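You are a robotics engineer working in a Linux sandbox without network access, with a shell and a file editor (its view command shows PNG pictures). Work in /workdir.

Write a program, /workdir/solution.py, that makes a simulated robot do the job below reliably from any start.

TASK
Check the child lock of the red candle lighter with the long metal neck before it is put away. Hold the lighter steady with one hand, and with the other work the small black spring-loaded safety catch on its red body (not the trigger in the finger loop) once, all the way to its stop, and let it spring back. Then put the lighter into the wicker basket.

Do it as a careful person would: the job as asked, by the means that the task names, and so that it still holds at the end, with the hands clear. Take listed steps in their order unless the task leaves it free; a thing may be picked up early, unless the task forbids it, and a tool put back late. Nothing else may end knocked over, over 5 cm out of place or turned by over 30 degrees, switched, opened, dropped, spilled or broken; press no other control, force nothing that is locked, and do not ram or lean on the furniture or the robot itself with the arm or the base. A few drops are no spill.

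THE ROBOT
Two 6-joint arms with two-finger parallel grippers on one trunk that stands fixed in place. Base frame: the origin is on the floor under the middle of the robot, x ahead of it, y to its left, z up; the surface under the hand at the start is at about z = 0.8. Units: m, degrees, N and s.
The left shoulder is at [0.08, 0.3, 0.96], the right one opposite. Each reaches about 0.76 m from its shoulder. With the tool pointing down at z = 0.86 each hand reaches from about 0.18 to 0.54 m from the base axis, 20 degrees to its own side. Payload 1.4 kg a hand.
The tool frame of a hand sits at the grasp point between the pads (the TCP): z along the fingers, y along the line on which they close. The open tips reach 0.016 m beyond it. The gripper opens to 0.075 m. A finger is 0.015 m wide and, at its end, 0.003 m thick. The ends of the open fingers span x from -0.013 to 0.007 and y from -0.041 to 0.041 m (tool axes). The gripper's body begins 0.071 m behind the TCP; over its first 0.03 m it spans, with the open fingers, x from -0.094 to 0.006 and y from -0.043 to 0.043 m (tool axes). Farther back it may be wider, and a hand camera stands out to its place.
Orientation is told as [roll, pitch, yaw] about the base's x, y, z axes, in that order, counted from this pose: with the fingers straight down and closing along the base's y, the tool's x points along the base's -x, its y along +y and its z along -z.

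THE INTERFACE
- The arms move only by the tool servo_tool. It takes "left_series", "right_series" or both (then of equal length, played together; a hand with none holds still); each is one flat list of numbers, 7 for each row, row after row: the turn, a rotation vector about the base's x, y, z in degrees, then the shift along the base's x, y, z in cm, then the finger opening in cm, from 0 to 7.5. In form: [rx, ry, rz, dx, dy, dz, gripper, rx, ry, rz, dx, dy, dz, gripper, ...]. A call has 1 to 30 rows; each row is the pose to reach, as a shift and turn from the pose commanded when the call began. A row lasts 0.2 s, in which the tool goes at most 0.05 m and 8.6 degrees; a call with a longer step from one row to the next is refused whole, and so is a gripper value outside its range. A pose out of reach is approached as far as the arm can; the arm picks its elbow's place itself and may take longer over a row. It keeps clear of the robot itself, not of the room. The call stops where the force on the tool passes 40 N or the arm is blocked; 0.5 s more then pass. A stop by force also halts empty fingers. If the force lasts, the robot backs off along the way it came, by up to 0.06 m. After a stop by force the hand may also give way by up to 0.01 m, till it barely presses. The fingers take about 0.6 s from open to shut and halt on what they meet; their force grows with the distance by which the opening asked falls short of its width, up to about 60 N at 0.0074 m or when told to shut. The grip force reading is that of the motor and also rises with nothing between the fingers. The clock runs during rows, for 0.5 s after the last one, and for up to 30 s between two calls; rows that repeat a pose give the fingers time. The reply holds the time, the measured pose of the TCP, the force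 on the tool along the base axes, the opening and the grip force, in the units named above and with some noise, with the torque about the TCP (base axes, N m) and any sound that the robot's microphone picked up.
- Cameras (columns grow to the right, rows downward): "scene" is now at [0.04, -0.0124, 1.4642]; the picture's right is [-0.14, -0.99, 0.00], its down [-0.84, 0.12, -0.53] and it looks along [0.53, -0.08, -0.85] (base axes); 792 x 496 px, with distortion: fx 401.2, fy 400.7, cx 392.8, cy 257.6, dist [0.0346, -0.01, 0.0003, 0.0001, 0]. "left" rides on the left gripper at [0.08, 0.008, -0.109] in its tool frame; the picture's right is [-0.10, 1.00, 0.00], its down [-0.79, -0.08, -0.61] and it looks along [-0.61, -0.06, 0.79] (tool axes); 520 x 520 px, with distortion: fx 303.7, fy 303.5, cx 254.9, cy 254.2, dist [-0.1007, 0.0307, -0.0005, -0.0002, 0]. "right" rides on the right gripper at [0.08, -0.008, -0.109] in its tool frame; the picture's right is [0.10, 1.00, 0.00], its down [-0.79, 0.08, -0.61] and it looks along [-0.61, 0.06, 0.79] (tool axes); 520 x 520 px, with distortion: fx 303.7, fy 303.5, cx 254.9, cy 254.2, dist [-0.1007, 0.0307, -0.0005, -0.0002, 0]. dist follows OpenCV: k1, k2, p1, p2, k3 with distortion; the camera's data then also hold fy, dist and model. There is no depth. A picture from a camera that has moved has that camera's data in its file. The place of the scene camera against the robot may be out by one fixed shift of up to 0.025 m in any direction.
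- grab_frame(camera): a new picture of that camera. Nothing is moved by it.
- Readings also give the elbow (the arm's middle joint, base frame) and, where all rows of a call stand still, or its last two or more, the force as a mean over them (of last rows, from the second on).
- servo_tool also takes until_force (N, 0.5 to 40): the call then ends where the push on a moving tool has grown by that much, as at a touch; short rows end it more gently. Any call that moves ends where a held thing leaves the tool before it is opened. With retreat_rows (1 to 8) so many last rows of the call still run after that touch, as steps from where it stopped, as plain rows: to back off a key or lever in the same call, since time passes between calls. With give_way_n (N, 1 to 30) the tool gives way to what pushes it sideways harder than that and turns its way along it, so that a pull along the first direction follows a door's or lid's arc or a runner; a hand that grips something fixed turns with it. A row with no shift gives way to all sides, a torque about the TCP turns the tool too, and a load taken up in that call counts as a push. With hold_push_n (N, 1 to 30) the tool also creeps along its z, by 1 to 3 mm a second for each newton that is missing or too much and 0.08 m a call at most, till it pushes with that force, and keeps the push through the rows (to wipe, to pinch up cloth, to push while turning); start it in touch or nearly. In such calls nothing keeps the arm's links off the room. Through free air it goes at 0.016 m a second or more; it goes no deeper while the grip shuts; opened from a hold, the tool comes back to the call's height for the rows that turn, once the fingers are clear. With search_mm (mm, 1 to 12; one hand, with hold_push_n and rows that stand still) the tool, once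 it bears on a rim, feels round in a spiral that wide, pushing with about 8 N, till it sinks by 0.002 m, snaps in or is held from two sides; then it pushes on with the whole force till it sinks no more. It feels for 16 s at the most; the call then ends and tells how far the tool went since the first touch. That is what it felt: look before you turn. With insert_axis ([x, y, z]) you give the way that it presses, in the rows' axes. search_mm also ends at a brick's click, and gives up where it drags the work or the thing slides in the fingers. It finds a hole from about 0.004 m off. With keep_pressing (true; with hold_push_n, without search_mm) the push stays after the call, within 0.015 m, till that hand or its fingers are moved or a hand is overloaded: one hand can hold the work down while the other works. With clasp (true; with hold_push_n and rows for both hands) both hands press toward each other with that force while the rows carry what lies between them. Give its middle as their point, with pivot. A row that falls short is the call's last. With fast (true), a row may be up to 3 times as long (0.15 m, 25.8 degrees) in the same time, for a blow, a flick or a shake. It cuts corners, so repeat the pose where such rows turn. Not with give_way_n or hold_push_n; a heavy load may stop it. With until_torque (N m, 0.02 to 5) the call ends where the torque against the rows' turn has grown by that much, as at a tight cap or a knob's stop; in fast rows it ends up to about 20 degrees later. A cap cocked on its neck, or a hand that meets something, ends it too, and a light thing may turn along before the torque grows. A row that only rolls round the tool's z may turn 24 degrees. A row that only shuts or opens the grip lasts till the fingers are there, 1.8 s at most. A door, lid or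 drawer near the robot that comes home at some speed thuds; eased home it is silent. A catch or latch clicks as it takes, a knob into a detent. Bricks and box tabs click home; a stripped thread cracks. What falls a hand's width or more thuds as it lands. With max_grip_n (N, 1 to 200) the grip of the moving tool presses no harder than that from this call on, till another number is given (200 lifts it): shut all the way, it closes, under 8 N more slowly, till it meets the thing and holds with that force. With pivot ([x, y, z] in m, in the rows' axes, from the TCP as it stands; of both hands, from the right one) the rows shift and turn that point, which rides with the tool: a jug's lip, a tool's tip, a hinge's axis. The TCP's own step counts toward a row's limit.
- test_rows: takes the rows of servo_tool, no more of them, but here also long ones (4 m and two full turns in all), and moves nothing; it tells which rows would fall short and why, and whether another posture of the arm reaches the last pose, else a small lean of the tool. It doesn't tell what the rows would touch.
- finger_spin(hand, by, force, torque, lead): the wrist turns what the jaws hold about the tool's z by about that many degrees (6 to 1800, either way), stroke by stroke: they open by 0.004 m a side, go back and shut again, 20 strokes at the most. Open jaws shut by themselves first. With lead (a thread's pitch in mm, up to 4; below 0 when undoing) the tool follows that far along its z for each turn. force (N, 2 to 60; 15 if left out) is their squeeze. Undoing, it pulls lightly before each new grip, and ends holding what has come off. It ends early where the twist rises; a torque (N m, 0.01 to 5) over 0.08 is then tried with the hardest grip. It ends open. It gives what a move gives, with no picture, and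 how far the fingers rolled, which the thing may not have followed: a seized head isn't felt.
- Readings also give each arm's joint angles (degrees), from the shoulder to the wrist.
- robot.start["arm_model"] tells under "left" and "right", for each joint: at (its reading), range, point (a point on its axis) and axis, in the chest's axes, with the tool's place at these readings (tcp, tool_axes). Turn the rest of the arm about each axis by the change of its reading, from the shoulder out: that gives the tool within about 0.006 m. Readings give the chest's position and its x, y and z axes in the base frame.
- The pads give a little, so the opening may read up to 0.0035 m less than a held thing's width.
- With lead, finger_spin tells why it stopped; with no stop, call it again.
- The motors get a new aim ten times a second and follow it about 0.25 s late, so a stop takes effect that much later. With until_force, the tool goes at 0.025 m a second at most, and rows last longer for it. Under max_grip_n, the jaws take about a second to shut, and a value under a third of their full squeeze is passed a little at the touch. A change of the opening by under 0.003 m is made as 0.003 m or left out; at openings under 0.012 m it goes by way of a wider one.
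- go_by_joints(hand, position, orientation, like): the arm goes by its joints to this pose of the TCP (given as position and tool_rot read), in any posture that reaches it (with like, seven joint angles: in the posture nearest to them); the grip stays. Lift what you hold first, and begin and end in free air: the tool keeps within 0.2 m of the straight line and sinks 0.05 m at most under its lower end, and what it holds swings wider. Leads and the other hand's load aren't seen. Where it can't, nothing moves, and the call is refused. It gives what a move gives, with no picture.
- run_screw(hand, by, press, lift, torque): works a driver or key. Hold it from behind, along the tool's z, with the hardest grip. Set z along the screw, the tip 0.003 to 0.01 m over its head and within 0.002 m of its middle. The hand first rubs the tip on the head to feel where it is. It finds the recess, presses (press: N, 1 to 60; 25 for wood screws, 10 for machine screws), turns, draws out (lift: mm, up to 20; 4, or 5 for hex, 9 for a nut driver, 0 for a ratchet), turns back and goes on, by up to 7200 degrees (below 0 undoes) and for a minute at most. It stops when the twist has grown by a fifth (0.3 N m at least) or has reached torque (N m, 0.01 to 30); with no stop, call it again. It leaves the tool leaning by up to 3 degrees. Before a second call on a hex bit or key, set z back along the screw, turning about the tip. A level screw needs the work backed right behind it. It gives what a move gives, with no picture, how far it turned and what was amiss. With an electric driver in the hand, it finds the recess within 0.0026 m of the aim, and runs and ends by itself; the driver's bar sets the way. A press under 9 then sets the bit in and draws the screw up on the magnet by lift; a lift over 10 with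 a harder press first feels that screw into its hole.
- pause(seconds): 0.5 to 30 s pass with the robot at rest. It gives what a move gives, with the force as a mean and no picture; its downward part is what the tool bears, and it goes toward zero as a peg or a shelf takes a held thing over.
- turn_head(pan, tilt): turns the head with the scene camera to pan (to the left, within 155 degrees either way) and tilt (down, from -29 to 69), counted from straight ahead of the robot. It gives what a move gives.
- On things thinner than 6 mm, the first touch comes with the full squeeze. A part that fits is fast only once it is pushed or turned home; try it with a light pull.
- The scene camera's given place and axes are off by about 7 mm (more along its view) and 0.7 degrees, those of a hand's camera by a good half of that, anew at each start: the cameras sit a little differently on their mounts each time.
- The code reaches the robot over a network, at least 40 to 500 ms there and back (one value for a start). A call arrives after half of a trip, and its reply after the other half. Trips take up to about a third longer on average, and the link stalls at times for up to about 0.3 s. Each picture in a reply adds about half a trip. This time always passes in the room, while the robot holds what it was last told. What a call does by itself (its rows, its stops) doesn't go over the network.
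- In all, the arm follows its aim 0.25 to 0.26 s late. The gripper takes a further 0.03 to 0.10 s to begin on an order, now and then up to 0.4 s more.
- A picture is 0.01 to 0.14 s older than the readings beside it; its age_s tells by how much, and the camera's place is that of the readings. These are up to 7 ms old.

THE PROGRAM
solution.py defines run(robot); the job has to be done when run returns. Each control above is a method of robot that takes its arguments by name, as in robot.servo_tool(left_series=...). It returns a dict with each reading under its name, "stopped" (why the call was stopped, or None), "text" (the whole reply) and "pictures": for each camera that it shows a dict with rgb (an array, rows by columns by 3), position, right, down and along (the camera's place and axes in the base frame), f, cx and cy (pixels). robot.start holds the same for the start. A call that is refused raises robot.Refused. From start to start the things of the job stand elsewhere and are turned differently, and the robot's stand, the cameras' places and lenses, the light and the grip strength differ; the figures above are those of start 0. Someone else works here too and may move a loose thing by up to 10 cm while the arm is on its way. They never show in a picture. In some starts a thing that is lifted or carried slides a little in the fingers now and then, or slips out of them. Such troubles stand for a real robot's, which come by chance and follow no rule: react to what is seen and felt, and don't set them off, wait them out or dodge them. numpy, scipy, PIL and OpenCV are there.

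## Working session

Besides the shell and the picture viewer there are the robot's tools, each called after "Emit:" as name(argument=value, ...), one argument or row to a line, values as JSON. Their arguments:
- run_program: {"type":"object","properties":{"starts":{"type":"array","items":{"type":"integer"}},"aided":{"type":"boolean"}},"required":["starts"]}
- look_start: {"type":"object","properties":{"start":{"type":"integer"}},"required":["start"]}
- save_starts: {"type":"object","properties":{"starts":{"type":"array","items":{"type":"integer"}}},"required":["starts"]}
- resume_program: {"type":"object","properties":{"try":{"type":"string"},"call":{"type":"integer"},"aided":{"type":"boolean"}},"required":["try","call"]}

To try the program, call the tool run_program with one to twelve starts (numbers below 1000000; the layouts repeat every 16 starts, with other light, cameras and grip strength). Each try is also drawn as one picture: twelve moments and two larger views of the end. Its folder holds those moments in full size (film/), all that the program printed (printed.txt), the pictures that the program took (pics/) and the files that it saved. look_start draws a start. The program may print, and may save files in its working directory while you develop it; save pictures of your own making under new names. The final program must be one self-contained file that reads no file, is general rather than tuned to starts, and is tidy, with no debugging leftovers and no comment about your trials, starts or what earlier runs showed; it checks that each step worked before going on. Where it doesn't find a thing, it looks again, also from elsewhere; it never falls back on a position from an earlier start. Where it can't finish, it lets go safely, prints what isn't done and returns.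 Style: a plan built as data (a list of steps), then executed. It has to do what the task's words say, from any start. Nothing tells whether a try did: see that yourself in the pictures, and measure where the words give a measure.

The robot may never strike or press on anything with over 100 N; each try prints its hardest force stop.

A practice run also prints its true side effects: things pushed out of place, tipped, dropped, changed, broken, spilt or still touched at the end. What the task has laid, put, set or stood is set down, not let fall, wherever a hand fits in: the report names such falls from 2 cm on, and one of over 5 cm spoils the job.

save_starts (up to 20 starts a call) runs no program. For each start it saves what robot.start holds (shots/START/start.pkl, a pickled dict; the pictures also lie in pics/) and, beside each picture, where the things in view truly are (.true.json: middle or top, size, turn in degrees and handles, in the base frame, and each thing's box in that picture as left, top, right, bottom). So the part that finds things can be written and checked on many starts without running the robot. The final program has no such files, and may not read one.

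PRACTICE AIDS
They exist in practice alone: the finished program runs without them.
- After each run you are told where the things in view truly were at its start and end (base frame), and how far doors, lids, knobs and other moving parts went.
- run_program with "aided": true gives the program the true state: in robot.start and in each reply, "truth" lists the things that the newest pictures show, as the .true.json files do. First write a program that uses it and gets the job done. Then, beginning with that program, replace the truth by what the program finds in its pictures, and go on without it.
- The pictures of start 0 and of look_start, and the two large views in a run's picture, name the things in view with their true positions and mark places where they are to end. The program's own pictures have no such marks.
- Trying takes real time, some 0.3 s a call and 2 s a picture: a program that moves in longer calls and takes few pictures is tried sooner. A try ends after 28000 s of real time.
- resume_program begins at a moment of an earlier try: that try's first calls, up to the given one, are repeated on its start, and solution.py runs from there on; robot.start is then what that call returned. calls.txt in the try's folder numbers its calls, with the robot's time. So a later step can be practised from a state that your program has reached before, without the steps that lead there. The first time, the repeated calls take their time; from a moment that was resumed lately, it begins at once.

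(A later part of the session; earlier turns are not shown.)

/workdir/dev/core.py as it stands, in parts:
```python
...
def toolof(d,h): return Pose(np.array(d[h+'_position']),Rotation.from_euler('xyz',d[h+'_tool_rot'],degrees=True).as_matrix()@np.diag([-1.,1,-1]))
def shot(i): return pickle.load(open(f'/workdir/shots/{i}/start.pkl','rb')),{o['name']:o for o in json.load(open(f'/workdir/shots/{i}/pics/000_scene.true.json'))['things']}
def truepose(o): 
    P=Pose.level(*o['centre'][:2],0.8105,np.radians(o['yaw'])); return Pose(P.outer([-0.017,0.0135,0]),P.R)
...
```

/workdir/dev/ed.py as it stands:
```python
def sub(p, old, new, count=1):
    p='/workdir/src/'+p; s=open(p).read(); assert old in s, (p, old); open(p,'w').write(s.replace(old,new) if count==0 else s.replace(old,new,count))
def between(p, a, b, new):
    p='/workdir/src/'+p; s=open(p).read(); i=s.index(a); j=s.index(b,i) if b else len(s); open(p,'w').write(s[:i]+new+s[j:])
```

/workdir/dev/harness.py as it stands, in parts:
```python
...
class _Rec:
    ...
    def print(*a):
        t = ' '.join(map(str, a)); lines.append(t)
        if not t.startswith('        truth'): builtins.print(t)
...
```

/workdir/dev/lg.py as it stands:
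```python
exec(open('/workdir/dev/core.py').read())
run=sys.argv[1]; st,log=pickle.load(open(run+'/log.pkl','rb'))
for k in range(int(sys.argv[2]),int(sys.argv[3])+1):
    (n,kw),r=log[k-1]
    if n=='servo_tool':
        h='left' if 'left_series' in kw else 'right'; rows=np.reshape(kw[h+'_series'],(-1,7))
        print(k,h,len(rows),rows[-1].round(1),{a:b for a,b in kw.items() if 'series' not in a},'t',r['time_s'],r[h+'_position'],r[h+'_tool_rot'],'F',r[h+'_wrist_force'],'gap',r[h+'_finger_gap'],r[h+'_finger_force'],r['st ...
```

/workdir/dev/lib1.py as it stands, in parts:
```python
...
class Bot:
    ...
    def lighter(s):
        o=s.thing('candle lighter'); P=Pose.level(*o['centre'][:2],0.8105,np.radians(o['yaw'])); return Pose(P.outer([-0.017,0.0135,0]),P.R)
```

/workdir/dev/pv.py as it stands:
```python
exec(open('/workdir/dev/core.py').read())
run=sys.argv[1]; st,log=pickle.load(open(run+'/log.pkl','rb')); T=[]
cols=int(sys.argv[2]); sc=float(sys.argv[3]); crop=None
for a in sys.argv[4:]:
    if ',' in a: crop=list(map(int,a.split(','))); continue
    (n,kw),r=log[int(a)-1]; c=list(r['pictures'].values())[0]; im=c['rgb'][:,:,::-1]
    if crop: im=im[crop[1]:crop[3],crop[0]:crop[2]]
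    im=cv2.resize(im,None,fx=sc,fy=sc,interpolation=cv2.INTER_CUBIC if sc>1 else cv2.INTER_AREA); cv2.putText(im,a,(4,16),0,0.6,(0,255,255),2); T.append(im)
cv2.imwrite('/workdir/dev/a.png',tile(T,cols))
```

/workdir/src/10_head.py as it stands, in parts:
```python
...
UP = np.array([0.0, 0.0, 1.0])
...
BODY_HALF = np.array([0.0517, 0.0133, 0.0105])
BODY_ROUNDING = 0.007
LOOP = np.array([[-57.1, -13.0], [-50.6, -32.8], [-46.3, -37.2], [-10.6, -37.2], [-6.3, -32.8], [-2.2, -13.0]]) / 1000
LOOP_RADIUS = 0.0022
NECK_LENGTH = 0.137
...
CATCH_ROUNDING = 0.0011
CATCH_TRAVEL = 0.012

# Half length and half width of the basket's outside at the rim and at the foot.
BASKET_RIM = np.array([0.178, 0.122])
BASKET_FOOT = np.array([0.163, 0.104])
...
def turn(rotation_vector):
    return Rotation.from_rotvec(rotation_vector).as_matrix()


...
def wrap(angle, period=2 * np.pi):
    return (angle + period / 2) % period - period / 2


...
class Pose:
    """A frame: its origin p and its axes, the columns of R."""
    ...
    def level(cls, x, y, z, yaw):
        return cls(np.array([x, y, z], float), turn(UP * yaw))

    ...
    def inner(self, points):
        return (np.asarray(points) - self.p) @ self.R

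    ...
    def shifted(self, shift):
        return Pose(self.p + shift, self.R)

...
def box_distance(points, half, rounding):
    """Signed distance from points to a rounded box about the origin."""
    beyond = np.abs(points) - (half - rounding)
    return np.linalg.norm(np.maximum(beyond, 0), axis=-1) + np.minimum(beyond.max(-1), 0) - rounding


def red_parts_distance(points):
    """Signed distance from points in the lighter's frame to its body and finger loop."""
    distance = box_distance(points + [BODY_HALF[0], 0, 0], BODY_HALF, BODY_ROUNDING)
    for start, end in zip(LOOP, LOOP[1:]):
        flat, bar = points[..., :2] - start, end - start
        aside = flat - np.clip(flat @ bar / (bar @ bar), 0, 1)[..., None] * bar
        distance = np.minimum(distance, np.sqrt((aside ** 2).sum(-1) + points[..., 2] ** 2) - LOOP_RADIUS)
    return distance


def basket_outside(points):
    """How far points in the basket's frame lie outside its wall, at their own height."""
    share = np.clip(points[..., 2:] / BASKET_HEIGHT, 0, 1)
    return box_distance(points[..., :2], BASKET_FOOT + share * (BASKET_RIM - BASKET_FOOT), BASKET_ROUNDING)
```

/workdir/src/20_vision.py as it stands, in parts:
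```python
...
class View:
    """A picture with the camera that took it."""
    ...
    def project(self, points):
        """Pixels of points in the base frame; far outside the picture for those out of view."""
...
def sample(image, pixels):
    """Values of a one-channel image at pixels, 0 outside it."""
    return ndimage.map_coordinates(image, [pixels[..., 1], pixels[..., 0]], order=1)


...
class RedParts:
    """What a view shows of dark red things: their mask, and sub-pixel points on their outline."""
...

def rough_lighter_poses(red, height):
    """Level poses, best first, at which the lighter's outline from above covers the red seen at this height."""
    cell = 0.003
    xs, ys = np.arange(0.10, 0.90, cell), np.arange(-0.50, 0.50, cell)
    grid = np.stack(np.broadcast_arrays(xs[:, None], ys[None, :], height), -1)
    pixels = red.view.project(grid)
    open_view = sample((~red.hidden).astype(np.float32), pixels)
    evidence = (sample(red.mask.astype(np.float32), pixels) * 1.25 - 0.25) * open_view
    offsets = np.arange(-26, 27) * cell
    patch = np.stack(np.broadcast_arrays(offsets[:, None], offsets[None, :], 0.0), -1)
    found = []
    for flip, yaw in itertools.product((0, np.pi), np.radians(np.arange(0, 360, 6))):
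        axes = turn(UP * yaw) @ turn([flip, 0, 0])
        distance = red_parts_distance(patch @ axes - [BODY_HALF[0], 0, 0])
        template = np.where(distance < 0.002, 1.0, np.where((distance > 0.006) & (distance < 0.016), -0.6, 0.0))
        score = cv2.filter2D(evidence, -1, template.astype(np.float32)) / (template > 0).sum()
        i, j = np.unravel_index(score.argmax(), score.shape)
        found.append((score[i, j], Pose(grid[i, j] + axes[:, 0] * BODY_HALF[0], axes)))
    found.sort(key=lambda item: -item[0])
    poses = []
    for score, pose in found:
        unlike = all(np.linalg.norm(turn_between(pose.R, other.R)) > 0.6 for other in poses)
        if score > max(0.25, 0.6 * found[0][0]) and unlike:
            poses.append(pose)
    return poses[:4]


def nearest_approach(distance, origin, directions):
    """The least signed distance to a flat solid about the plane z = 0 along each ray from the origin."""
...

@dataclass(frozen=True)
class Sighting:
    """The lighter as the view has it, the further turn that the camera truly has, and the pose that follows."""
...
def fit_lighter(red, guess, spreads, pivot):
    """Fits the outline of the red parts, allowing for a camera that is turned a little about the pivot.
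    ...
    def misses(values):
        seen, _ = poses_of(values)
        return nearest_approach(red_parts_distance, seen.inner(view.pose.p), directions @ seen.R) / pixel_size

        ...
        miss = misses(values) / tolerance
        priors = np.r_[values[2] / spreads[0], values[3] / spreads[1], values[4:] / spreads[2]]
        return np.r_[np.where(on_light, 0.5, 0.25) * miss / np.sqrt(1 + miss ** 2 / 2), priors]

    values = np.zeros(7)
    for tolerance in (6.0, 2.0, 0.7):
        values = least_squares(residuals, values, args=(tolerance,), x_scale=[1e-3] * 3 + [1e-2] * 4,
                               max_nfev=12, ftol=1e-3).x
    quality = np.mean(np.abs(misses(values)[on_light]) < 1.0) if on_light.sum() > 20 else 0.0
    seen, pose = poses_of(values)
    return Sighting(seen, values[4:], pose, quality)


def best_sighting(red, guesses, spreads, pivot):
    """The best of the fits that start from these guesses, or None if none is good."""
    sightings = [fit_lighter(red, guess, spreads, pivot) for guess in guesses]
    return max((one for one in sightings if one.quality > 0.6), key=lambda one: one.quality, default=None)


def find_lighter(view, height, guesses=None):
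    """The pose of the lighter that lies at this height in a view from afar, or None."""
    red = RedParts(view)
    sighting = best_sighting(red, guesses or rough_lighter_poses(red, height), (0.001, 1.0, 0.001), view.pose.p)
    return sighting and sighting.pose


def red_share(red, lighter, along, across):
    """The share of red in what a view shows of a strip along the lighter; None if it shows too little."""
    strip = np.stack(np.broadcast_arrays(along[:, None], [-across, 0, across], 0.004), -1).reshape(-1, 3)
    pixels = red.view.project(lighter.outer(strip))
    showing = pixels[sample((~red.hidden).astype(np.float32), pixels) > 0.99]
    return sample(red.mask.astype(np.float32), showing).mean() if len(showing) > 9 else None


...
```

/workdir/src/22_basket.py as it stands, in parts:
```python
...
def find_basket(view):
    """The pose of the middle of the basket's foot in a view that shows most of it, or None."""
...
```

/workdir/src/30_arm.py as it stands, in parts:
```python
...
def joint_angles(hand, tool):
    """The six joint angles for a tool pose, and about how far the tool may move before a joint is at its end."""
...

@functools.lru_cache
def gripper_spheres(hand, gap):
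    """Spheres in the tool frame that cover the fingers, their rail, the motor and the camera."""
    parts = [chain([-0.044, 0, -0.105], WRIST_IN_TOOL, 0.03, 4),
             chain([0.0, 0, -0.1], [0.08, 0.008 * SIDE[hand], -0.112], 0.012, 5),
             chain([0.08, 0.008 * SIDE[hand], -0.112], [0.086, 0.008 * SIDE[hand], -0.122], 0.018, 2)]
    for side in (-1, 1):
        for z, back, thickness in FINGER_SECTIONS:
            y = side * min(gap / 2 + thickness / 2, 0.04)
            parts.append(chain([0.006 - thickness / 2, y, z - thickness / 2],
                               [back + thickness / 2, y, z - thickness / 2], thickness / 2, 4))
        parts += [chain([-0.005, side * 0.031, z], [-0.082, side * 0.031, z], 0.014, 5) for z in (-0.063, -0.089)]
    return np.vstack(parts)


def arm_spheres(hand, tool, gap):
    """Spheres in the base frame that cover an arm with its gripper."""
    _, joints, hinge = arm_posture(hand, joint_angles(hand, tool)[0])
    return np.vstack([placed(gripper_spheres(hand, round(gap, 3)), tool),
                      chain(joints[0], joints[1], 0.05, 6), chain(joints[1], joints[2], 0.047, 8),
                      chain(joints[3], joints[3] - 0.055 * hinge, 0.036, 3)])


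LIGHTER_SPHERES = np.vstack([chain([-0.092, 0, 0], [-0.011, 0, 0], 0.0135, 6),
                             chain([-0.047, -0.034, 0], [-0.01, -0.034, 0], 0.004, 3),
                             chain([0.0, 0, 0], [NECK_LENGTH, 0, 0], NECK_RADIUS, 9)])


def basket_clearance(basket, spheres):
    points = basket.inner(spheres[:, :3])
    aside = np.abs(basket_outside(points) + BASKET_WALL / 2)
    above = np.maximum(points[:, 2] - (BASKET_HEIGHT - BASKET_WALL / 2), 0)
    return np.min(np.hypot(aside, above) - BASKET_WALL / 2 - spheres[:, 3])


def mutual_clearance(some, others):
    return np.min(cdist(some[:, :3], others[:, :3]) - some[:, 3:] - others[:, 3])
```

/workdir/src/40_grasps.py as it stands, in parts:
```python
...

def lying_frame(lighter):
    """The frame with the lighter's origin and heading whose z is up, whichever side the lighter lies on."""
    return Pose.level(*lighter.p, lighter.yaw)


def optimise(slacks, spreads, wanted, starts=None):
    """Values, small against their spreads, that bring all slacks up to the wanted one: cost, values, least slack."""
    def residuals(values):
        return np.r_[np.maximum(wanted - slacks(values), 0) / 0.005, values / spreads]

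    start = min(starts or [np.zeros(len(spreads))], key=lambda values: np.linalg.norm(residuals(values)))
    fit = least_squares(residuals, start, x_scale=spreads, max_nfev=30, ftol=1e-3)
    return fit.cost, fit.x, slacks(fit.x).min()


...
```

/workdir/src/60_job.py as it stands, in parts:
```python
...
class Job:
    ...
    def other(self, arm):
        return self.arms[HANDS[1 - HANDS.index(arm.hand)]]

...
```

```bash
cd /workdir && python dev/lg.py runs/014_start0 45 52 | cut -c1-250;  python dev/lg.py runs/014_start1 80 90 | cut -c1-200; python dev/pv.py runs/014_start0 3 0.62 53 55 61 63 69 72
```

```text
45 right 3 [0. 0. 0. 0. 0. 0. 0.] {'max_grip_n': 200} t 87.9 [0.3804, 0.0188, 0.8207] [-2.7, 3.7, 99.5] F [2.8, 4.1, 0.5] gap 0.0073 59.5 
46 right 3 [0. 0. 0. 0. 0. 4. 0.] {} t 89.2 [0.3795, 0.0176, 0.8525] [-2.2, 4.2, 99.6] F [6.4, 7.3, -2.4] gap 0.0071 60.3 
49 right 24 [ 49.4 -17.9 -75.2  15.6  -0.6  19.1   0. ] {} t 93.7 [0.455, 0.0183, 1.012] [-25.0, -12.2, 100.9] F [0.7, 0.3, -0.3] gap 0.0 43.6 stopped in row 9 (right hand): the held thing left the tool; the commanded pose is now the measured one
50 left 3 [0.  0.  0.  0.  0.  0.  5.4] {'max_grip_n': 200} t 95.2 [0.3327, 0.3265, 0.9344] [-0.7, 0.2, -0.9] F [0.1, -0.6, -0.7] gap 0.054 0.1 
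51 right 3 [0. 0. 0. 0. 0. 0. 4.] {'max_grip_n': 200} t 96.8 [0.4549, 0.0185, 1.0121] [-25.0, -12.2, 100.9] F [-0.7, -0.8, 0.3] gap 0.04 0.0 
52 right 24 [   5.6   29.4 -100.4  -12.5  -34.8   -8.2    4. ] {} t 102.3 [0.3312, -0.3312, 0.9301] [-2.8, 1.2, -3.3] F [2.0, 0.2, -0.6] gap 0.04 0.1 
81 left 24 [-40.9 -22.   48.4  18.2   4.2  19.3   0. ] {} t 167.0 [0.5023, -0.0367, 1.0581] [18.7, -40.5, -55.9] F [-1.0, 0.0, -0.1] gap 0.0072 54.0 
82 left 24 [-73.1  31.4  96.   13.8   3.2  -2.9   0. ] {} t 169.3 [0.5385, -0.0286, 1.0569] [-7.8, -45.0, -11.2] F [-4.5, 3.4, -1.7] gap 0.0072 53.6 
83 left 2 [ 1.6  3.7 -0.   0.   0.  -2.9  0. ] {} t 170.6 [0.5399, -0.0281, 1.0276] [-6.3, -41.4, -11.9] F [0.2, -0.3, -0.8] gap 0.0072 54.0 
86 left 23 [-57.7  17.   70.3  10.1   2.7  -4.1   0. ] {} t 178.0 [0.639, 0.0005, 0.9837] [-43.0, 2.9, 78.4] F [-5.4, 1.7, -1.8] gap 0.0072 54.0 
87 left 6 [ -6.2  -0.6  -4.2   3.8  -1.6 -12.1   0. ] {} t 180.1 [0.6769, -0.0144, 0.8615] [-44.4, 8.8, 74.8] F [-8.3, 3.3, 0.6] gap 0.0072 53.5 
88 left 7 [-0.  -0.8 -1.   0.9 -0.4 -5.   0. ] {} t 182.4 [0.699, -0.0266, 0.8493] [-50.5, 10.1, 72.4] F [-10.7, 3.9, 4.5] gap 0.0072 54.2 
89 left 2 [0.  0.  0.  0.  0.  2.3 0. ] {} t 183.7 [0.6964, -0.0255, 0.8511] [-49.2, 10.0, 72.6] F [-3.6, 1.8, 0.7] gap 0.0072 53.7 
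90 right 3 [0.  0.  0.  0.  0.  0.  5.4] {'max_grip_n': 200} t 185.4 [0.3315, -0.3254, 0.9352] [-1.5, -1.0, 0.5] F [-1.0, 0.4, 0.0] gap 0.054 0.1 
```

View /workdir/dev/a.png

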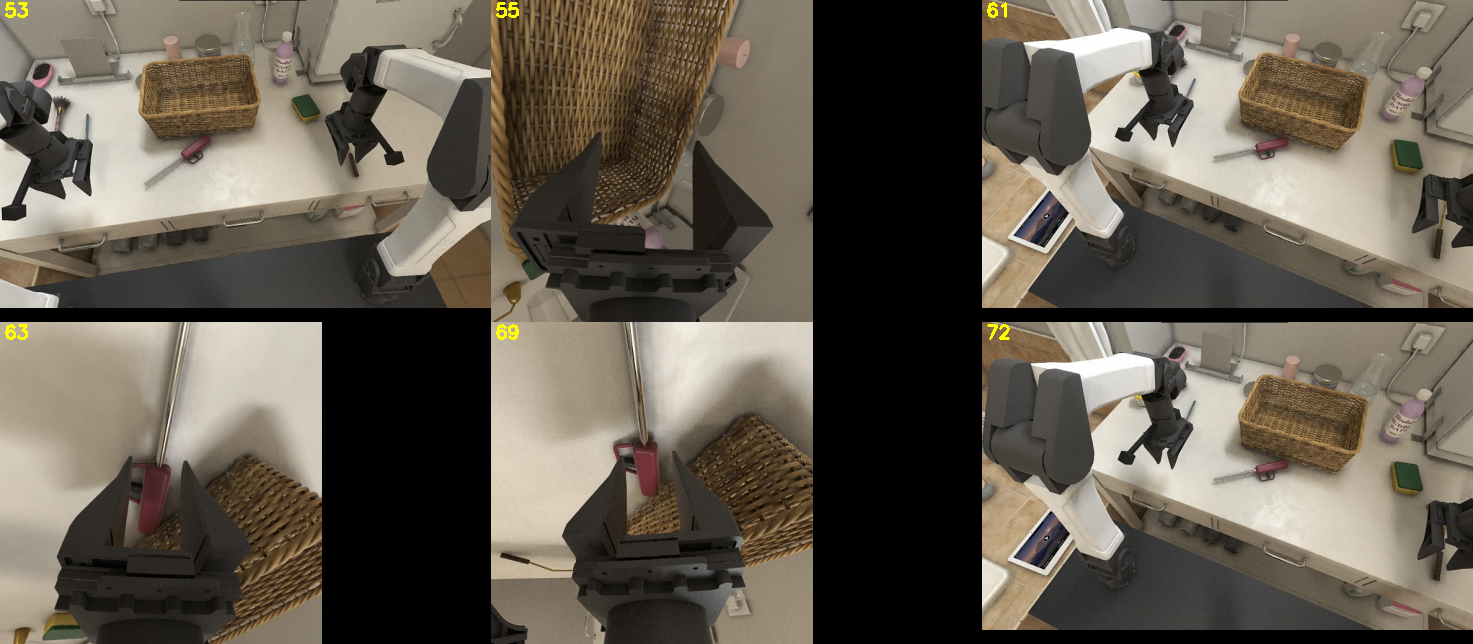

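```bash
cd /workdir && python - <<'E'
import pickle,numpy as np
st,log=pickle.load(open('/workdir/runs/014_start1/log.pkl','rb'))
for k in (81,82,116): 
    r=log[k-1][1]; print(k,[l for l in r['text'].splitlines() if not l.split(':')[0].startswith(('left_','right_','chest','head','time'))], r['left_joint angles'], r['stopped'])
print([k for k in r.keys()])
E
sed -n '/== set the fingers/,/== slide/p' runs/014_start4/dbg.txt | grep -v "==" | cut -c1-170 | head -50
```

```text
81 ["left joints allow a turn about the tool's z of: [110.0, -130.0]"] [40.7, 40.7, 0.0, 39.6, 56.4, 98.6, -11.6] None
82 ["left hand out of reach, approached as far as the arm can: row 7 (row 7: the arm can't take that pose from this posture; short by 0.007 m and 5.0 degrees)", "left joints allow a turn about the tool's z of: [0.0, -10.0]"] [36.0, 52.2, 0.0, 19.0, 64.1, 99.9, 17.5] None
116 ["left hand out of reach, approached as far as the arm can: row 13 (row 13: the arm can't take that pose from this posture; short by 0.005 m and 3.0 degrees)", "left joints allow a turn about the tool's z of: [0.0, -60.0]"] [31.2, 55.0, 0.0, 17.2, 60.4, 100.4, 48.9] None
['stopped', 'text', 'time_s', 'left_position', 'left_tool_rot', 'left_wrist_force', 'left_moment', 'left_finger_gap', 'left_finger_force', 'left_joint angles', 'left_elbow', 'left hand out of reach, approached as far as the arm can', 'right_position', 'right_tool_rot', 'right_wrist_force', 'right_moment', 'right_finger_gap', 'right_finger_force', 'right_joint angles', 'right_elbow', "left joints allow a turn about the tool's z of", 'chest position', 'chest axes', 'head pan, tilt', 'truth', 'pictures']
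        truth 38 -0.0 -0.0 [0.357, -0.053, 0.811] -169.0 0
[38] first sight right q 0.66 error [10.3  5.   5. ] shift [ 22.5 -12.6   4. ] twist [-0.8  1.9 -1.3]
[38] room [26.4 20.8 28.8]
[40] sight right q 0.59 offset [-0.462 -0.415 -0.577] twist [-0.9  2.1 -1.2] tip [ 40.3 147.6 105.8]
[42] sight right q 0.65 offset [ 0.357  0.187 -0.579] twist [-0.8  2.2 -1.3] tip [ 41.  147.5 106.3]
[44] sight right q 0.69 offset [-0.444  0.529 -0.041] twist [-0.7  2.4 -1.2] tip [ 40.1 148.3 106.4]
[46] sight right q 0.64 offset [-0.697 -0.253 -0.622] twist [-0.8  2.7 -1.2] tip [ 39.2 148.2 107.1]
[50] sight right q 0.64 offset [ 0.357  0.353 -0.857] twist [-0.7  2.9 -1.1] tip [ 38.2 147.6 108.2]
[50] touch [ 58.2 147.6  99.2] lean [ 5.5 -6.2 46.9] F [-0.2, -0.8, 0.7]
[52] sight right q 0.66 offset [-0.43  -0.275 -0.42 ] twist [-0.8  3.  -1.1] tip [ 37.5 147.4 108.6]
[54] sight right q 0.62 offset [-0.593 -0.149 -0.551] twist [-0.9  3.2 -1.1] tip [ 36.6 147.5 109.1]
        truth 56 -0.0 -0.0 [0.357, -0.056, 0.811] -169.0 0
[56] sight right q 0.64 offset [ 0.675 -0.97  -0.024] twist [-1.1  3.1 -1.1] tip [ 37.6 146.3 109.2]
[58] sight right q 0.61 offset [-0.321  0.337 -0.909] twist [-1.2  3.2 -1.1] tip [ 37.2 146.8 110.1]
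[62] sight right q 0.64 offset [-0.574 -0.209 -0.503] twist [-1.3  3.4 -1.1] tip [ 36.3 146.7 110.7]
[62] touch [ 56.3 146.7 101.7] lean [ 5.8 -6.9 47.2] F [-0.2, -0.7, -0.5]
[64] sight right q 0.63 offset [ 0.18   0.072 -0.595] twist [-1.3  3.5 -1.1] tip [ 36.5 146.7 111.3]
[66] sight right q 0.65 offset [-0.602  0.726 -0.886] twist [-1.3  3.8 -1. ] tip [ 35.7 147.6 112.2]
[68] sight right q 0.61 offset [-0.226 -0.898 -0.005] twist [-1.5  3.8 -1. ] tip [ 35.4 146.7 112.2]
[70] sight right q 0.62 offset [ 0.051  0.014 -0.787] twist [-1.6  3.9 -1. ] tip [ 35.6 146.7 113. ]
[74] sight right q 0.61 offset [-0.582 -0.167 -0.697] twist [-1.7  4.  -1. ] tip [ 34.6 146.8 113.7]
[74] touch [ 54.6 146.8 104.7] lean [ 5.9 -7.7 47.5] F [0.3, -0.2, -0.4]
[76] sight right q 0.63 offset [ 0.512 -0.312 -0.501] twist [-1.9  4.  -1. ] tip [ 35.6 146.3 114.1]
[78] sight right q 0.62 offset [-0.21   0.003 -0.59 ] twist [-1.9  4.1 -1. ] tip [ 35.3 146.4 114.7]
[80] sight right q 0.61 offset [-0.143 -0.327 -0.35 ] twist [-2.1  4.1 -1. ] tip [ 34.9 146.1 115.1]
[82] sight right q 0.64 offset [-0.53   0.591 -0.75 ] twist [-2.1  4.3 -0.9] tip [ 34.1 146.9 115.8]
[86] sight right q 0.62 offset [ 0.385 -0.492 -0.423] twist [-2.2  4.3 -1. ] tip [ 34.7 146.3 116.3]
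[86] touch [ 54.7 146.3 107.3] lean [ 6.1 -8.2 47.4] F [-0.1, -1.0, 0.3]
Trouble in 'set the fingers at the catch': the fingertips don't get to the catch
[94] survey lighter [ 0.39  -0.073  0.81 ] -169.4 up 1 basket [ 0.61  -0.098  0.8  ] 92.4 edge 0.261
[94] check left slack 20
[96] first sight left q 0.74 error [ 0.898  0.446 -1.182] shift [13.6 -7.4 -2.5] twist [ 2.1 -1.8 -0.3]
[96] room [106.1 161.5 126.3]
[100] sight left q 0.63 offset [0.232 0.32  0.802] twist [ 2.2 -2.6 -0.6] tip [117.7  -1.8   2.3]
[102] touch [-0.9 -4.4  2.2] F [-0.3, 0.1, -0.6]
[103] shows 0.9023615 0.0
        truth 106 -0.0 -0.0 [0.358, -0.053, 0.811] -169.0 1
Trouble in 'set the fingers at the catch': the lighter isn't where it was last seen
[113] survey lighter [ 0.388 -0.069  0.81 ] -169.6 up 1 basket [ 0.61  -0.098  0.8  ] 92.3 edge 0.261
[113] check left slack 25
[115] first sight left q 0.80 error [-1.6  1.  -0.9] shift [12.  -6.4 -3.5] twist [ 2.  -2.8 -0.4]
[115] room [108.5 165.6 148.3]
[117] sight left q 0.68 offset [ 1.1 -0.7  1.6] twist [ 2.5 -2.8 -0.5] tip [114.    0.2   4.9]
[120] touch [-2.6  0.3  4.8] F [-0.2, -2.5, 5.5]
[121] shows 0.9067947 0.0
[124] first sight right q 0.71 error [-4.6 -4.  -2.6] shift [ 18.  -16.6   1.3] twist [-2.   3.2 -0.7]
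[124] room [126.5  41.2  21.7]
[126] sight right q 0.57 offset [ 2.  -0.1  1.5] twist [-2.7  2.2 -1. ] tip [-18.2  -0.5  18.8]
[129] sight right q 0.63 offset [ 2.  -1.7  0. ] twist [-3.   1.5 -1.1] tip [-19.8  -2.6  12.8]
[129] touch [ 0.2 -2.6  3.8] lean [ 1.2  1.6 -0.4] F [-2.0, -1.5, 1.0]
```

```bash
cd /workdir && python dev/lg.py runs/014_start4 36 41 | cut -c1-200; python - <<'E'
import pickle,numpy as np
st,log=pickle.load(open('/workdir/runs/014_start4/log.pkl','rb'))
for k in (37,39,41,105,123): 
    r=log[k-1][1]; print(k,[l for l in r['text'].splitlines() if not l.split(':')[0].startswith(('left_','right_','chest','head','time'))], r['right_joint angles'], r['left_joint angles'])
E
python dev/pv.py runs/014_start4 4 0.7 38 106 124 129; cp dev/a.png dev/b.png; ls runs/014_start4/film | head -20
```

```text
36 left 3 [0. 0. 0. 0. 0. 0. 0.] {'max_grip_n': 200} t 59.7 [0.2636, -0.085, 0.8218] [-1.9, -28.3, 12.8] F [0.8, -3.4, 0.4] gap 0.0071 55.6 
37 right 20 [  7.5  -5.3 -78.3   9.7  27.7  -3.8   5.4] {} t 62.4 [0.3642, -0.2161, 0.929] [2.7, -4.5, -30.0] F [-3.8, -0.9, -0.9] gap 0.0541 0.0 
39 right 9 [  7.2  -4.3 -46.8   2.7  15.6  -8.    5.4] {} t 65.2 [0.3644, -0.2161, 0.9291] [2.7, -4.5, -30.0] F [-2.9, -0.5, -0.4] gap 0.0541 0.0 
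41 right 9 [  7.2  -4.6 -46.9   2.6  15.5  -8.1   5.4] {} t 66.5 [0.3644, -0.216, 0.9291] [2.7, -4.5, -30.0] F [-2.8, -1.4, -0.5] gap 0.0541 0.0 
37 ['right hand out of reach, approached as far as the arm can: row 9 (row 9: the arm would meet the other arm; short by 0.009 m and 2.0 degrees)', "right joints allow a turn about the tool's z of: [0.0, -130.0]"] [10.7, 12.7, 0.0, 101.4, 60.7, 90.9, 40.6] [67.2, 38.1, 0.0, 90.4, 44.0, 117.4, 77.7]
39 ['right hand out of reach, approached as far as the arm can: row 1 (row 1: the arm would meet the other arm; short by 0.022 m and 6.0 degrees)', "right joints allow a turn about the tool's z of: [0.0, -130.0]"] [10.7, 12.8, 0.0, 101.4, 60.7, 90.9, 40.6] [67.2, 38.1, 0.0, 90.4, 43.9, 117.4, 77.8]
41 ['right hand out of reach, approached as far as the arm can: row 1 (row 1: the arm would meet the other arm; short by 0.022 m and 6.0 degrees)', "right joints allow a turn about the tool's z of: [0.0, -130.0]"] [10.7, 12.8, 0.0, 101.4, 60.7, 90.9, 40.6] [67.2, 38.1, 0.0, 90.4, 43.8, 117.4, 77.8]
105 ['right hand out of reach, approached as far as the arm can: row 9 (row 9: the arm would meet the other arm; short by 0.014 m and 4.0 degrees)', "right joints allow a turn about the tool's z of: [0.0, -130.0]"] [9.6, 11.0, 0.0, 106.4, 56.1, 91.0, 38.9] [66.9, 38.1, 0.0, 90.2, 44.2, 116.6, 77.2]
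123 ["right joints allow a turn about the tool's z of: [180.0, -50.0]"] [40.8, 34.2, 0.0, 79.2, 58.8, 89.4, -60.4] [66.4, 30.2, 0.0, 104.3, 28.2, 114.4, 76.5]
00_0s.png
01_17s.png
02_33s.png
03_47s.png
04_65s.png
05_87s.png
06_104s.png
07_125s.png
08_146s.png
09_187s.png
10_214s.png
11_249s.png
```

View /workdir/dev/b.png

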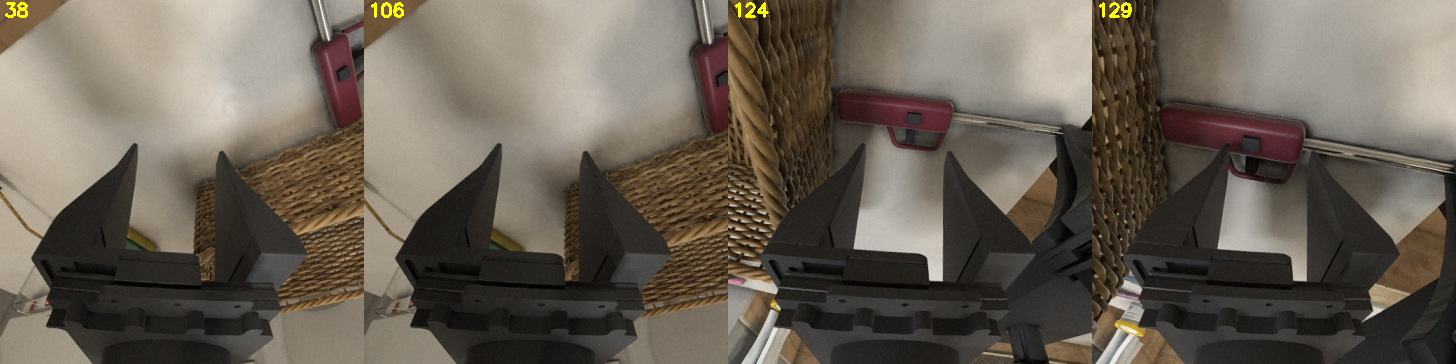

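```bash
cd /workdir && cat > dev/t4.py <<'E'
exec(open('/workdir/dev/core.py').read())
st,log=pickle.load(open('/workdir/runs/014_start4/log.pkl','rb'))
for k in (37,105,123,128):
    r=log[k-1][1]; A=arm_spheres('right',toolof(r,'right'),0.054); B=arm_spheres('left',toolof(r,'left'),0.007)
    D=cdist(A[:,:3],B[:,:3])-A[:,3:]-B[:,3]; i,j=np.unravel_index(D.argmin(),D.shape); print(k,'%.3f'%D.min(),i,j,len(A),toolof(r,'right').inner(A[i,:3]),toolof(r,'left').inner(B[j,:3]))
    if k==37:
        rows=np.reshape(log[k-1][0][1]['right_series'],(-1,7)); T0=toolof(log[k-2][1],'right')
        for row in rows[5:14]:
            T=Pose(T0.p+row[3:6]/100,turn(np.radians(row[:3]))@T0.R); print('   ',T.p,'%.3f'%mutual_clearance(arm_spheres('right',T,0.054),B))
st,log=pickle.load(open('/workdir/runs/014_start1/log.pkl','rb'))
for k in (81,82,116):
    r=log[k-1][1]; a,s=joint_angles('left',toolof(r,'left')); print(k,np.degrees(a).round(1),r['left_joint angles'],'%.3f'%s)
rows=np.reshape(log[81][0][1]['left_series'],(-1,7)); T0=toolof(log[80][1],'left')
for row in rows[::2]:
    T=Pose(T0.p+row[3:6]/100,turn(np.radians(row[:3]))@T0.R); a,s=joint_angles('left',T); print(T.p,np.degrees(a).round(),'%.3f'%s)
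E
python dev/t4.py
```

```text
37 0.015 9 79 80 [ 0.08  -0.008 -0.112] [-0.0557 -0.0537 -0.1663]
    [ 0.3532 -0.2578  0.9322] 0.059
    [ 0.3593 -0.2406  0.9313] 0.039
    [ 0.3654 -0.2233  0.9303] 0.022
    [ 0.3714 -0.206   0.9294] 0.011
    [ 0.3775 -0.1887  0.9285] 0.010
    [ 0.3836 -0.1714  0.9276] 0.018
    [ 0.3897 -0.1541  0.9266] 0.030
    [ 0.3958 -0.1368  0.9257] 0.039
    [ 0.4018 -0.1195  0.9248] 0.053
105 0.010 10 79 80 [ 0.086 -0.008 -0.122] [-0.0562 -0.0536 -0.1663]
123 0.044 49 31 80 [-0.007  0.04  -0.061] [-0.082 -0.031 -0.063]
128 0.009 74 76 80 [-0.0031  0.0434 -0.2817] [-0.0738  0.0072 -0.2337]
81 [ 40.7  40.8  39.5  56.5  98.5 -11.6] [40.7, 40.7, 0.0, 39.6, 56.4, 98.6, -11.6] 0.019
82 [36.  51.9 19.8 63.7 99.8 17.5] [36.0, 52.2, 0.0, 19.0, 64.1, 99.9, 17.5] 0.001
116 [ 31.2  55.7  15.9  61.1 100.4  48.9] [31.2, 55.0, 0.0, 17.2, 60.4, 100.4, 48.9] 0.000
[ 0.5083 -0.0353  1.0581] [40. 42. 37. 57. 99. -7.] 0.016
[ 0.5203 -0.0325  1.0581] [38. 45. 33. 58. 99.  3.] 0.010
[ 0.5323 -0.0297  1.0581] [37. 48. 26. 61. 99. 12.] 0.004
[ 0.5444 -0.0269  1.0581] [ 35.  55.  14.  66. 100.  22.] -0.001
[ 0.5564 -0.0242  1.0581] [ 34.  55.  14.  65. 100.  32.] -0.003
[ 0.5684 -0.0214  1.0581] [32. 56. 14. 64. 99. 42.] -0.005
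[ 0.5804 -0.0186  1.0581] [31. 57. 14. 64. 99. 52.] -0.006
[ 0.5924 -0.0158  1.0581] [30. 57. 14. 63. 99. 62.] -0.007
[ 0.6044 -0.013   1.0581] [28. 58. 14. 63. 99. 72.] -0.011
[ 0.6165 -0.0102  1.0581] [27. 58. 14. 63. 98. 82.] -0.014
[ 0.6285 -0.0074  1.0581] [27. 59. 14. 63. 98. 92.] -0.018
[ 0.6405 -0.0046  1.0581] [ 26.  60.  14.  62.  97. 102.] -0.022
```

View /workdir/runs/014_start4/film/05_87s.png

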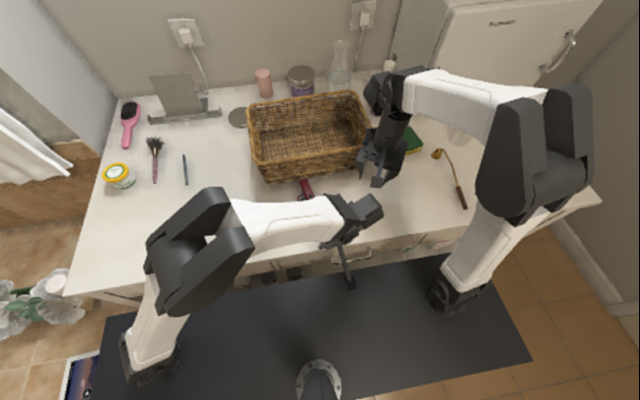

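```bash
cd /workdir && cat > dev/t5.py <<'E'
exec(open('/workdir/dev/core.py').read())
for run in sorted(glob.glob('runs/01[04]_*')):
    st,log=pickle.load(open(run+'/log.pkl','rb')); best=(1,); oo=[]
    for k,((n,kw),r) in enumerate(log,1):
        if n!='servo_tool': continue
        A=arm_spheres('right',toolof(r,'right'),max(r['right_finger_gap'],0)); B=arm_spheres('left',toolof(r,'left'),max(r['left_finger_gap'],0))
        D=cdist(A[:,:3],B[:,:3])-A[:,3:]-B[:,3]; i,j=np.unravel_index(D.argmin(),D.shape)
        best=min(best,(round(D.min(),3),k,int(i),int(j)))
        oo+=[(k,v[:75]) for a,v in r.items() if 'out of reach' in a]
    print(run,best,len(oo),oo[:2])
E
python dev/t5.py; python - <<'E'
import pickle
st=pickle.load(open('/workdir/shots/0/start.pkl','rb')); print(st['arm_model']['left'].keys()); print(st['text'][-600:])
E
```

```text
runs/010_start0 (np.float64(0.012), 15, 50, 57) 0 []
runs/010_start3 (np.float64(-0.002), 35, 59, 57) 0 []
runs/010_start6 (np.float64(0.023), 24, 79, 79) 0 []
runs/010_start7 (np.float64(0.016), 32, 31, 33) 0 []
runs/014_start0 (np.float64(0.015), 20, 50, 57) 0 []
runs/014_start1 (np.float64(0.01), 55, 31, 24) 11 [(82, "row 7 (row 7: the arm can't take that pose from this posture; short by 0.00"), (92, "row 19 (row 19: the arm can't take that pose from this posture; short by 0.")]
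runs/014_start2 (np.float64(0.021), 32, 50, 57) 0 []
runs/014_start4 (np.float64(0.008), 127, 74, 76) 36 [(37, 'row 9 (row 9: the arm would meet the other arm; short by 0.009 m and 2.0 de'), (39, 'row 1 (row 1: the arm would meet the other arm; short by 0.022 m and 6.0 de')]
dict_keys(['at', 'range', 'point', 'axis', 'slides', 'tcp', 'tool_axes'])

left_moment: [0.01, -0.01, -0.01]
left_finger_gap: 0.075
left_finger_force: 0.0
left_joint angles: [0.3, 26.7, 0.0, 93.3, 60.1, 90.5, -0.3]
left_elbow: [0.1978, 0.2989, 1.1958]
right_position: [0.3982, -0.3033, 0.8842]
right_tool_rot: [-0.5, -0.3, -0.1]
right_wrist_force: [-0.7, 0.0, 0.5]
right_moment: [0.0, -0.01, 0.01]
right_finger_gap: 0.075
right_finger_force: 0.1
right_joint angles: [-0.3, 26.8, 0.0, 93.2, 59.7, 90.5, -0.2]
right_elbow: [0.199, -0.3011, 1.1959]
chest position: [0.0, -0.0, 0.9599]
chest axes: [[1.0, 0.0, 0.0], [0.0, 1.0, 0.0], [0.0, 0.0, 1.0]]
head pan, tilt: [-8.2, 57.8]
```

```bash
cd /workdir && mkdir -p dev/old2 && cp src/*.py dev/old2/ && python - <<'E'
exec(open('/workdir/dev/ed.py').read())
# ---- model
sub('10_head.py','''LOOP = np.array([[-57.1, -13.0], [-50.6, -32.8], [-46.3, -37.2], [-10.6, -37.2], [-6.3, -32.8], [-2.2, -13.0]]) / 1000
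''','''LOOP = np.array([[-57.1, -13.0, 0], [-50.6, -32.8, 0], [-46.3, -37.2, 0],
                 [-10.6, -37.2, 0], [-6.3, -32.8, 0], [-2.2, -13.0, 0]]) / 1000
''')
sub('10_head.py','''CATCH_TRAVEL = 0.012
''','''CATCH_TRAVEL = 0.012
# The ways in which it can lie, as its roll about the neck and the neck's height; the first has the catch on top.
RESTS = ((0.0, 0.0105), (np.radians(160), 0.015), (np.radians(180), 0.0144), (np.radians(-90), 0.0133))
''')
between('10_head.py','def red_parts_distance','def basket_outside','''def red_parts_misses(origin, directions):
    """By how much rays in the lighter's frame pass outside its body and finger loop, or inside them."""
    from_middle = origin + [BODY_HALF[0], 0, 0]
    aim = -directions @ from_middle
    for reach in (0.056, 0.014, 0.0035):
        depths = aim[:, None] + reach * np.linspace(-1, 1, 9)
        distances = box_distance(from_middle + depths[..., None] * directions[:, None], BODY_HALF, BODY_ROUNDING)
        aim = depths[np.arange(len(aim)), distances.argmin(1)]
    corners = np.cross(directions, (LOOP - origin)[:, None])
    bars = np.diff(corners, axis=0)
    share = np.clip(-(corners[:-1] * bars).sum(-1) / np.maximum((bars ** 2).sum(-1), 1e-12), 0, 1)
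    to_loop = np.linalg.norm(corners[:-1] + share[..., None] * bars, axis=-1).min(0) - LOOP_RADIUS
    return np.minimum(distances.min(1), to_loop)


def lying_frame(lighter):
    """The frame with the lighter's origin and heading whose z is up, whichever side the lighter lies on."""
    return Pose.level(*lighter.p, lighter.yaw)


def at_rest(lighter, floor, rest):
    """The lighter with its place and heading kept, lying on a floor in one of the ways it can."""
    roll, height = rest
    return Pose(np.r_[lighter.p[:2], floor + height], turn(UP * lighter.yaw) @ turn([roll, 0, 0]))


''')
between('40_grasps.py','def lying_frame','def optimise','')
between('20_vision.py','def rough_lighter_poses','@dataclass(frozen=True)\nclass Sighting','''@functools.lru_cache
def lighter_template(yaw, roll, cell):
    """A weight for each cell of a map about the body's middle: for it on the red parts, against it beside them."""
    offsets = np.arange(-26, 27) * cell
    cells = np.stack(np.broadcast_arrays(offsets[:, None], offsets[None, :], -10.0), -1).reshape(-1, 3)
    axes = turn(UP * yaw) @ turn([roll, 0, 0])
    misses = red_parts_misses(UP @ axes * 10 - [BODY_HALF[0], 0, 0], cells @ axes / 10).reshape(53, 53)
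    template = np.where(misses < 0.002, 1.0, np.where((misses > 0.006) & (misses < 0.016), -0.6, 0.0))
    return (template / (template > 0).sum()).astype(np.float32)


def rough_lighter_poses(red, floor, rests):
    """Poses, best first, at which the lighter's outline from above covers the red seen just over a floor."""
    cell = 0.003
    xs, ys = np.arange(0.10, 0.90, cell), np.arange(-0.50, 0.50, cell)
    grid = np.stack(np.broadcast_arrays(xs[:, None], ys[None, :], floor + BODY_HALF[2] + 0.002), -1)
    pixels = red.view.project(grid)
    open_view = sample((~red.hidden).astype(np.float32), pixels)
    evidence = (sample(red.mask.astype(np.float32), pixels) * 1.25 - 0.25) * open_view
    found = []
    for rest, yaw in itertools.product(rests, np.radians(np.arange(0, 360, 6))):
        score = cv2.filter2D(evidence, -1, lighter_template(yaw, rest[0], cell))
        middle = Pose.level(*grid[np.unravel_index(score.argmax(), score.shape)], yaw)
        found.append((score.max(), at_rest(middle.shifted(middle.R[:, 0] * BODY_HALF[0]), floor, rest)))
    found.sort(key=lambda item: -item[0])
    poses = []
    for score, pose in found:
        unlike = all(abs(wrap(pose.yaw - other.yaw)) > 0.6 or pose.p[2] != other.p[2] for other in poses)
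        if score > max(0.25, 0.5 * found[0][0]) and unlike:
            poses.append(pose)
    return poses[:2 * len(rests)]


''')
sub('20_vision.py','return nearest_approach(red_parts_distance, seen.inner(view.pose.p), directions @ seen.R) / pixel_size','return red_parts_misses(seen.inner(view.pose.p), directions @ seen.R) / pixel_size')
sub('20_vision.py','quality = np.mean(np.abs(misses(values)[on_light]) < 1.0) if on_light.sum() > 20 else 0.0','''close = np.abs(misses(values)) < 0.85 + 0.0003 / pixel_size
    quality = np.average(close, weights=np.where(on_light, 1.0, 0.2))''')
between('20_vision.py','def find_lighter','def red_share','''def find_lighter(red, guesses):
    """The lighter's pose near one of these guesses in a view from afar, or None."""
    sighting = best_sighting(red, guesses, (0.001, 1.0, 0.001), red.view.pose.p)
    return sighting and sighting.pose


''')
E
cat > dev/t2.py <<'E'
exec(open('/workdir/dev/core.py').read())
def show(v,P,rests,tag,T):
    t=time.time(); b=find_basket(v); red=RedParts(v); G=rough_lighter_poses(red,b.p[2],rests); S=[fit_lighter(red,g,(0.001,1.0,0.001),v.pose.p) for g in G]
    print(tag,[(int(np.degrees(wrap(s.pose.yaw-P.yaw)).round()),int(np.degrees(np.arctan2(s.pose.R[2,1],s.pose.R[2,2])).round()),round(float(s.quality),2)) for s in sorted(S,key=lambda s:-s.quality)][:5],((max(S,key=lambda s:s.quality).pose.p-b.p)[:2]-(P.p-T['wicker basket']['centre'])[:2]).round(4)*1000,'%.1fs'%(time.time()-t))
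if __name__=='__main__':
  for i in range(16):
    st,T=shot(i); show(View(st['pictures']['scene']),truepose(T['candle lighter']),RESTS,i,T)
  st,log=pickle.load(open('runs/014_start0/log.pkl','rb'))
  for k in (53,61,72):
    r=log[k-1][1]; T={t['name']:t for t in r['truth']}; show(View(r['pictures']['scene']),truepose(T['candle lighter']),RESTS,k,T)
E
python dev/t2.py
```

```text
0 [(0, 0, 0.93), (-180, 180, 0.67), (-180, 160, 0.66), (180, 0, 0.63), (0, -90, 0.63)] [-1.3  2.2] 4.5s
1 [(-1, 0, 0.86), (180, 160, 0.69), (180, 180, 0.63), (-179, -90, 0.63), (-2, -90, 0.58)] [-5.1 -1.6] 4.1s
2 [(0, 0, 0.9), (180, 160, 0.71), (180, 180, 0.7), (180, 0, 0.66), (0, -90, 0.64)] [-0.8  0.6] 4.3s
3 [(0, 0, 0.9), (180, 180, 0.69), (180, 160, 0.68), (180, 0, 0.64), (179, -90, 0.63)] [-1.6  3. ] 4.3s
4 [(0, 0, 0.81), (1, -90, 0.71), (-178, -90, 0.71), (180, 180, 0.64), (180, 160, 0.64)] [-2.7  2.6] 4.2s
5 [(-1, 0, 0.91), (179, 180, 0.71), (179, 160, 0.7), (0, -90, 0.69), (179, 0, 0.66)] [-0.9  1.9] 4.4s
6 [(-1, 0, 0.93), (179, 180, 0.69), (179, 160, 0.68), (-1, -90, 0.64), (179, 0, 0.64)] [-1.3  4.1] 4.6s
7 [(0, 0, 0.94), (-179, -90, 0.7), (-180, 160, 0.67), (180, 180, 0.63), (180, 0, 0.61)] [-2.  -0.7] 4.4s
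8 [(0, 0, 0.97), (180, 180, 0.72), (180, 160, 0.68), (180, 0, 0.64), (1, -90, 0.45)] [0.2 3.2] 4.4s
9 [(-1, 0, 0.91), (-179, -90, 0.7), (0, -90, 0.69), (180, 160, 0.62), (179, 180, 0.57)] [-2.9  0.5] 4.5s
10 [(0, 0, 0.92), (180, 180, 0.71), (180, 160, 0.7), (180, 0, 0.66), (0, -90, 0.62)] [-0.8  0.5] 4.4s
11 [(0, 0, 0.98), (-1, -90, 0.76), (-179, -90, 0.75), (-180, 180, 0.66), (-180, 160, 0.65)] [-5.4 -3. ] 4.2s
12 [(0, 0, 0.94), (-180, 160, 0.61), (180, 180, 0.59), (-20, 180, 0.51), (-16, 160, 0.44)] [-1.3 -3.4] 4.5s
13 [(0, 0, 0.93), (0, -90, 0.71), (-179, -90, 0.68), (-180, 160, 0.64), (180, 180, 0.59)] [-2.6  1.6] 4.5s
14 [(0, 0, 0.92), (180, 180, 0.66), (180, 160, 0.66), (179, 0, 0.62), (0, -90, 0.51)] [-4.4  2.3] 4.5s
15 [(0, 0, 0.86), (180, 180, 0.62), (180, 160, 0.6), (2, -90, 0.57), (180, 0, 0.57)] [-1.2  2.3] 4.5s
53 [(0, 160, 0.97), (179, -90, 0.65), (3, 180, 0.55), (-180, 0, 0.54), (23, 0, 0.43)] [18.9 17.3] 4.3s
61 [(0, 160, 0.98), (-1, -90, 0.64), (179, -90, 0.63), (2, 180, 0.62), (-179, 0, 0.54)] [19.5 17.6] 4.4s
72 [(0, 160, 0.95), (-1, -90, 0.64), (179, -90, 0.63), (2, 180, 0.58), (-179, 0, 0.56)] [19.3 18.1] 4.6s
```

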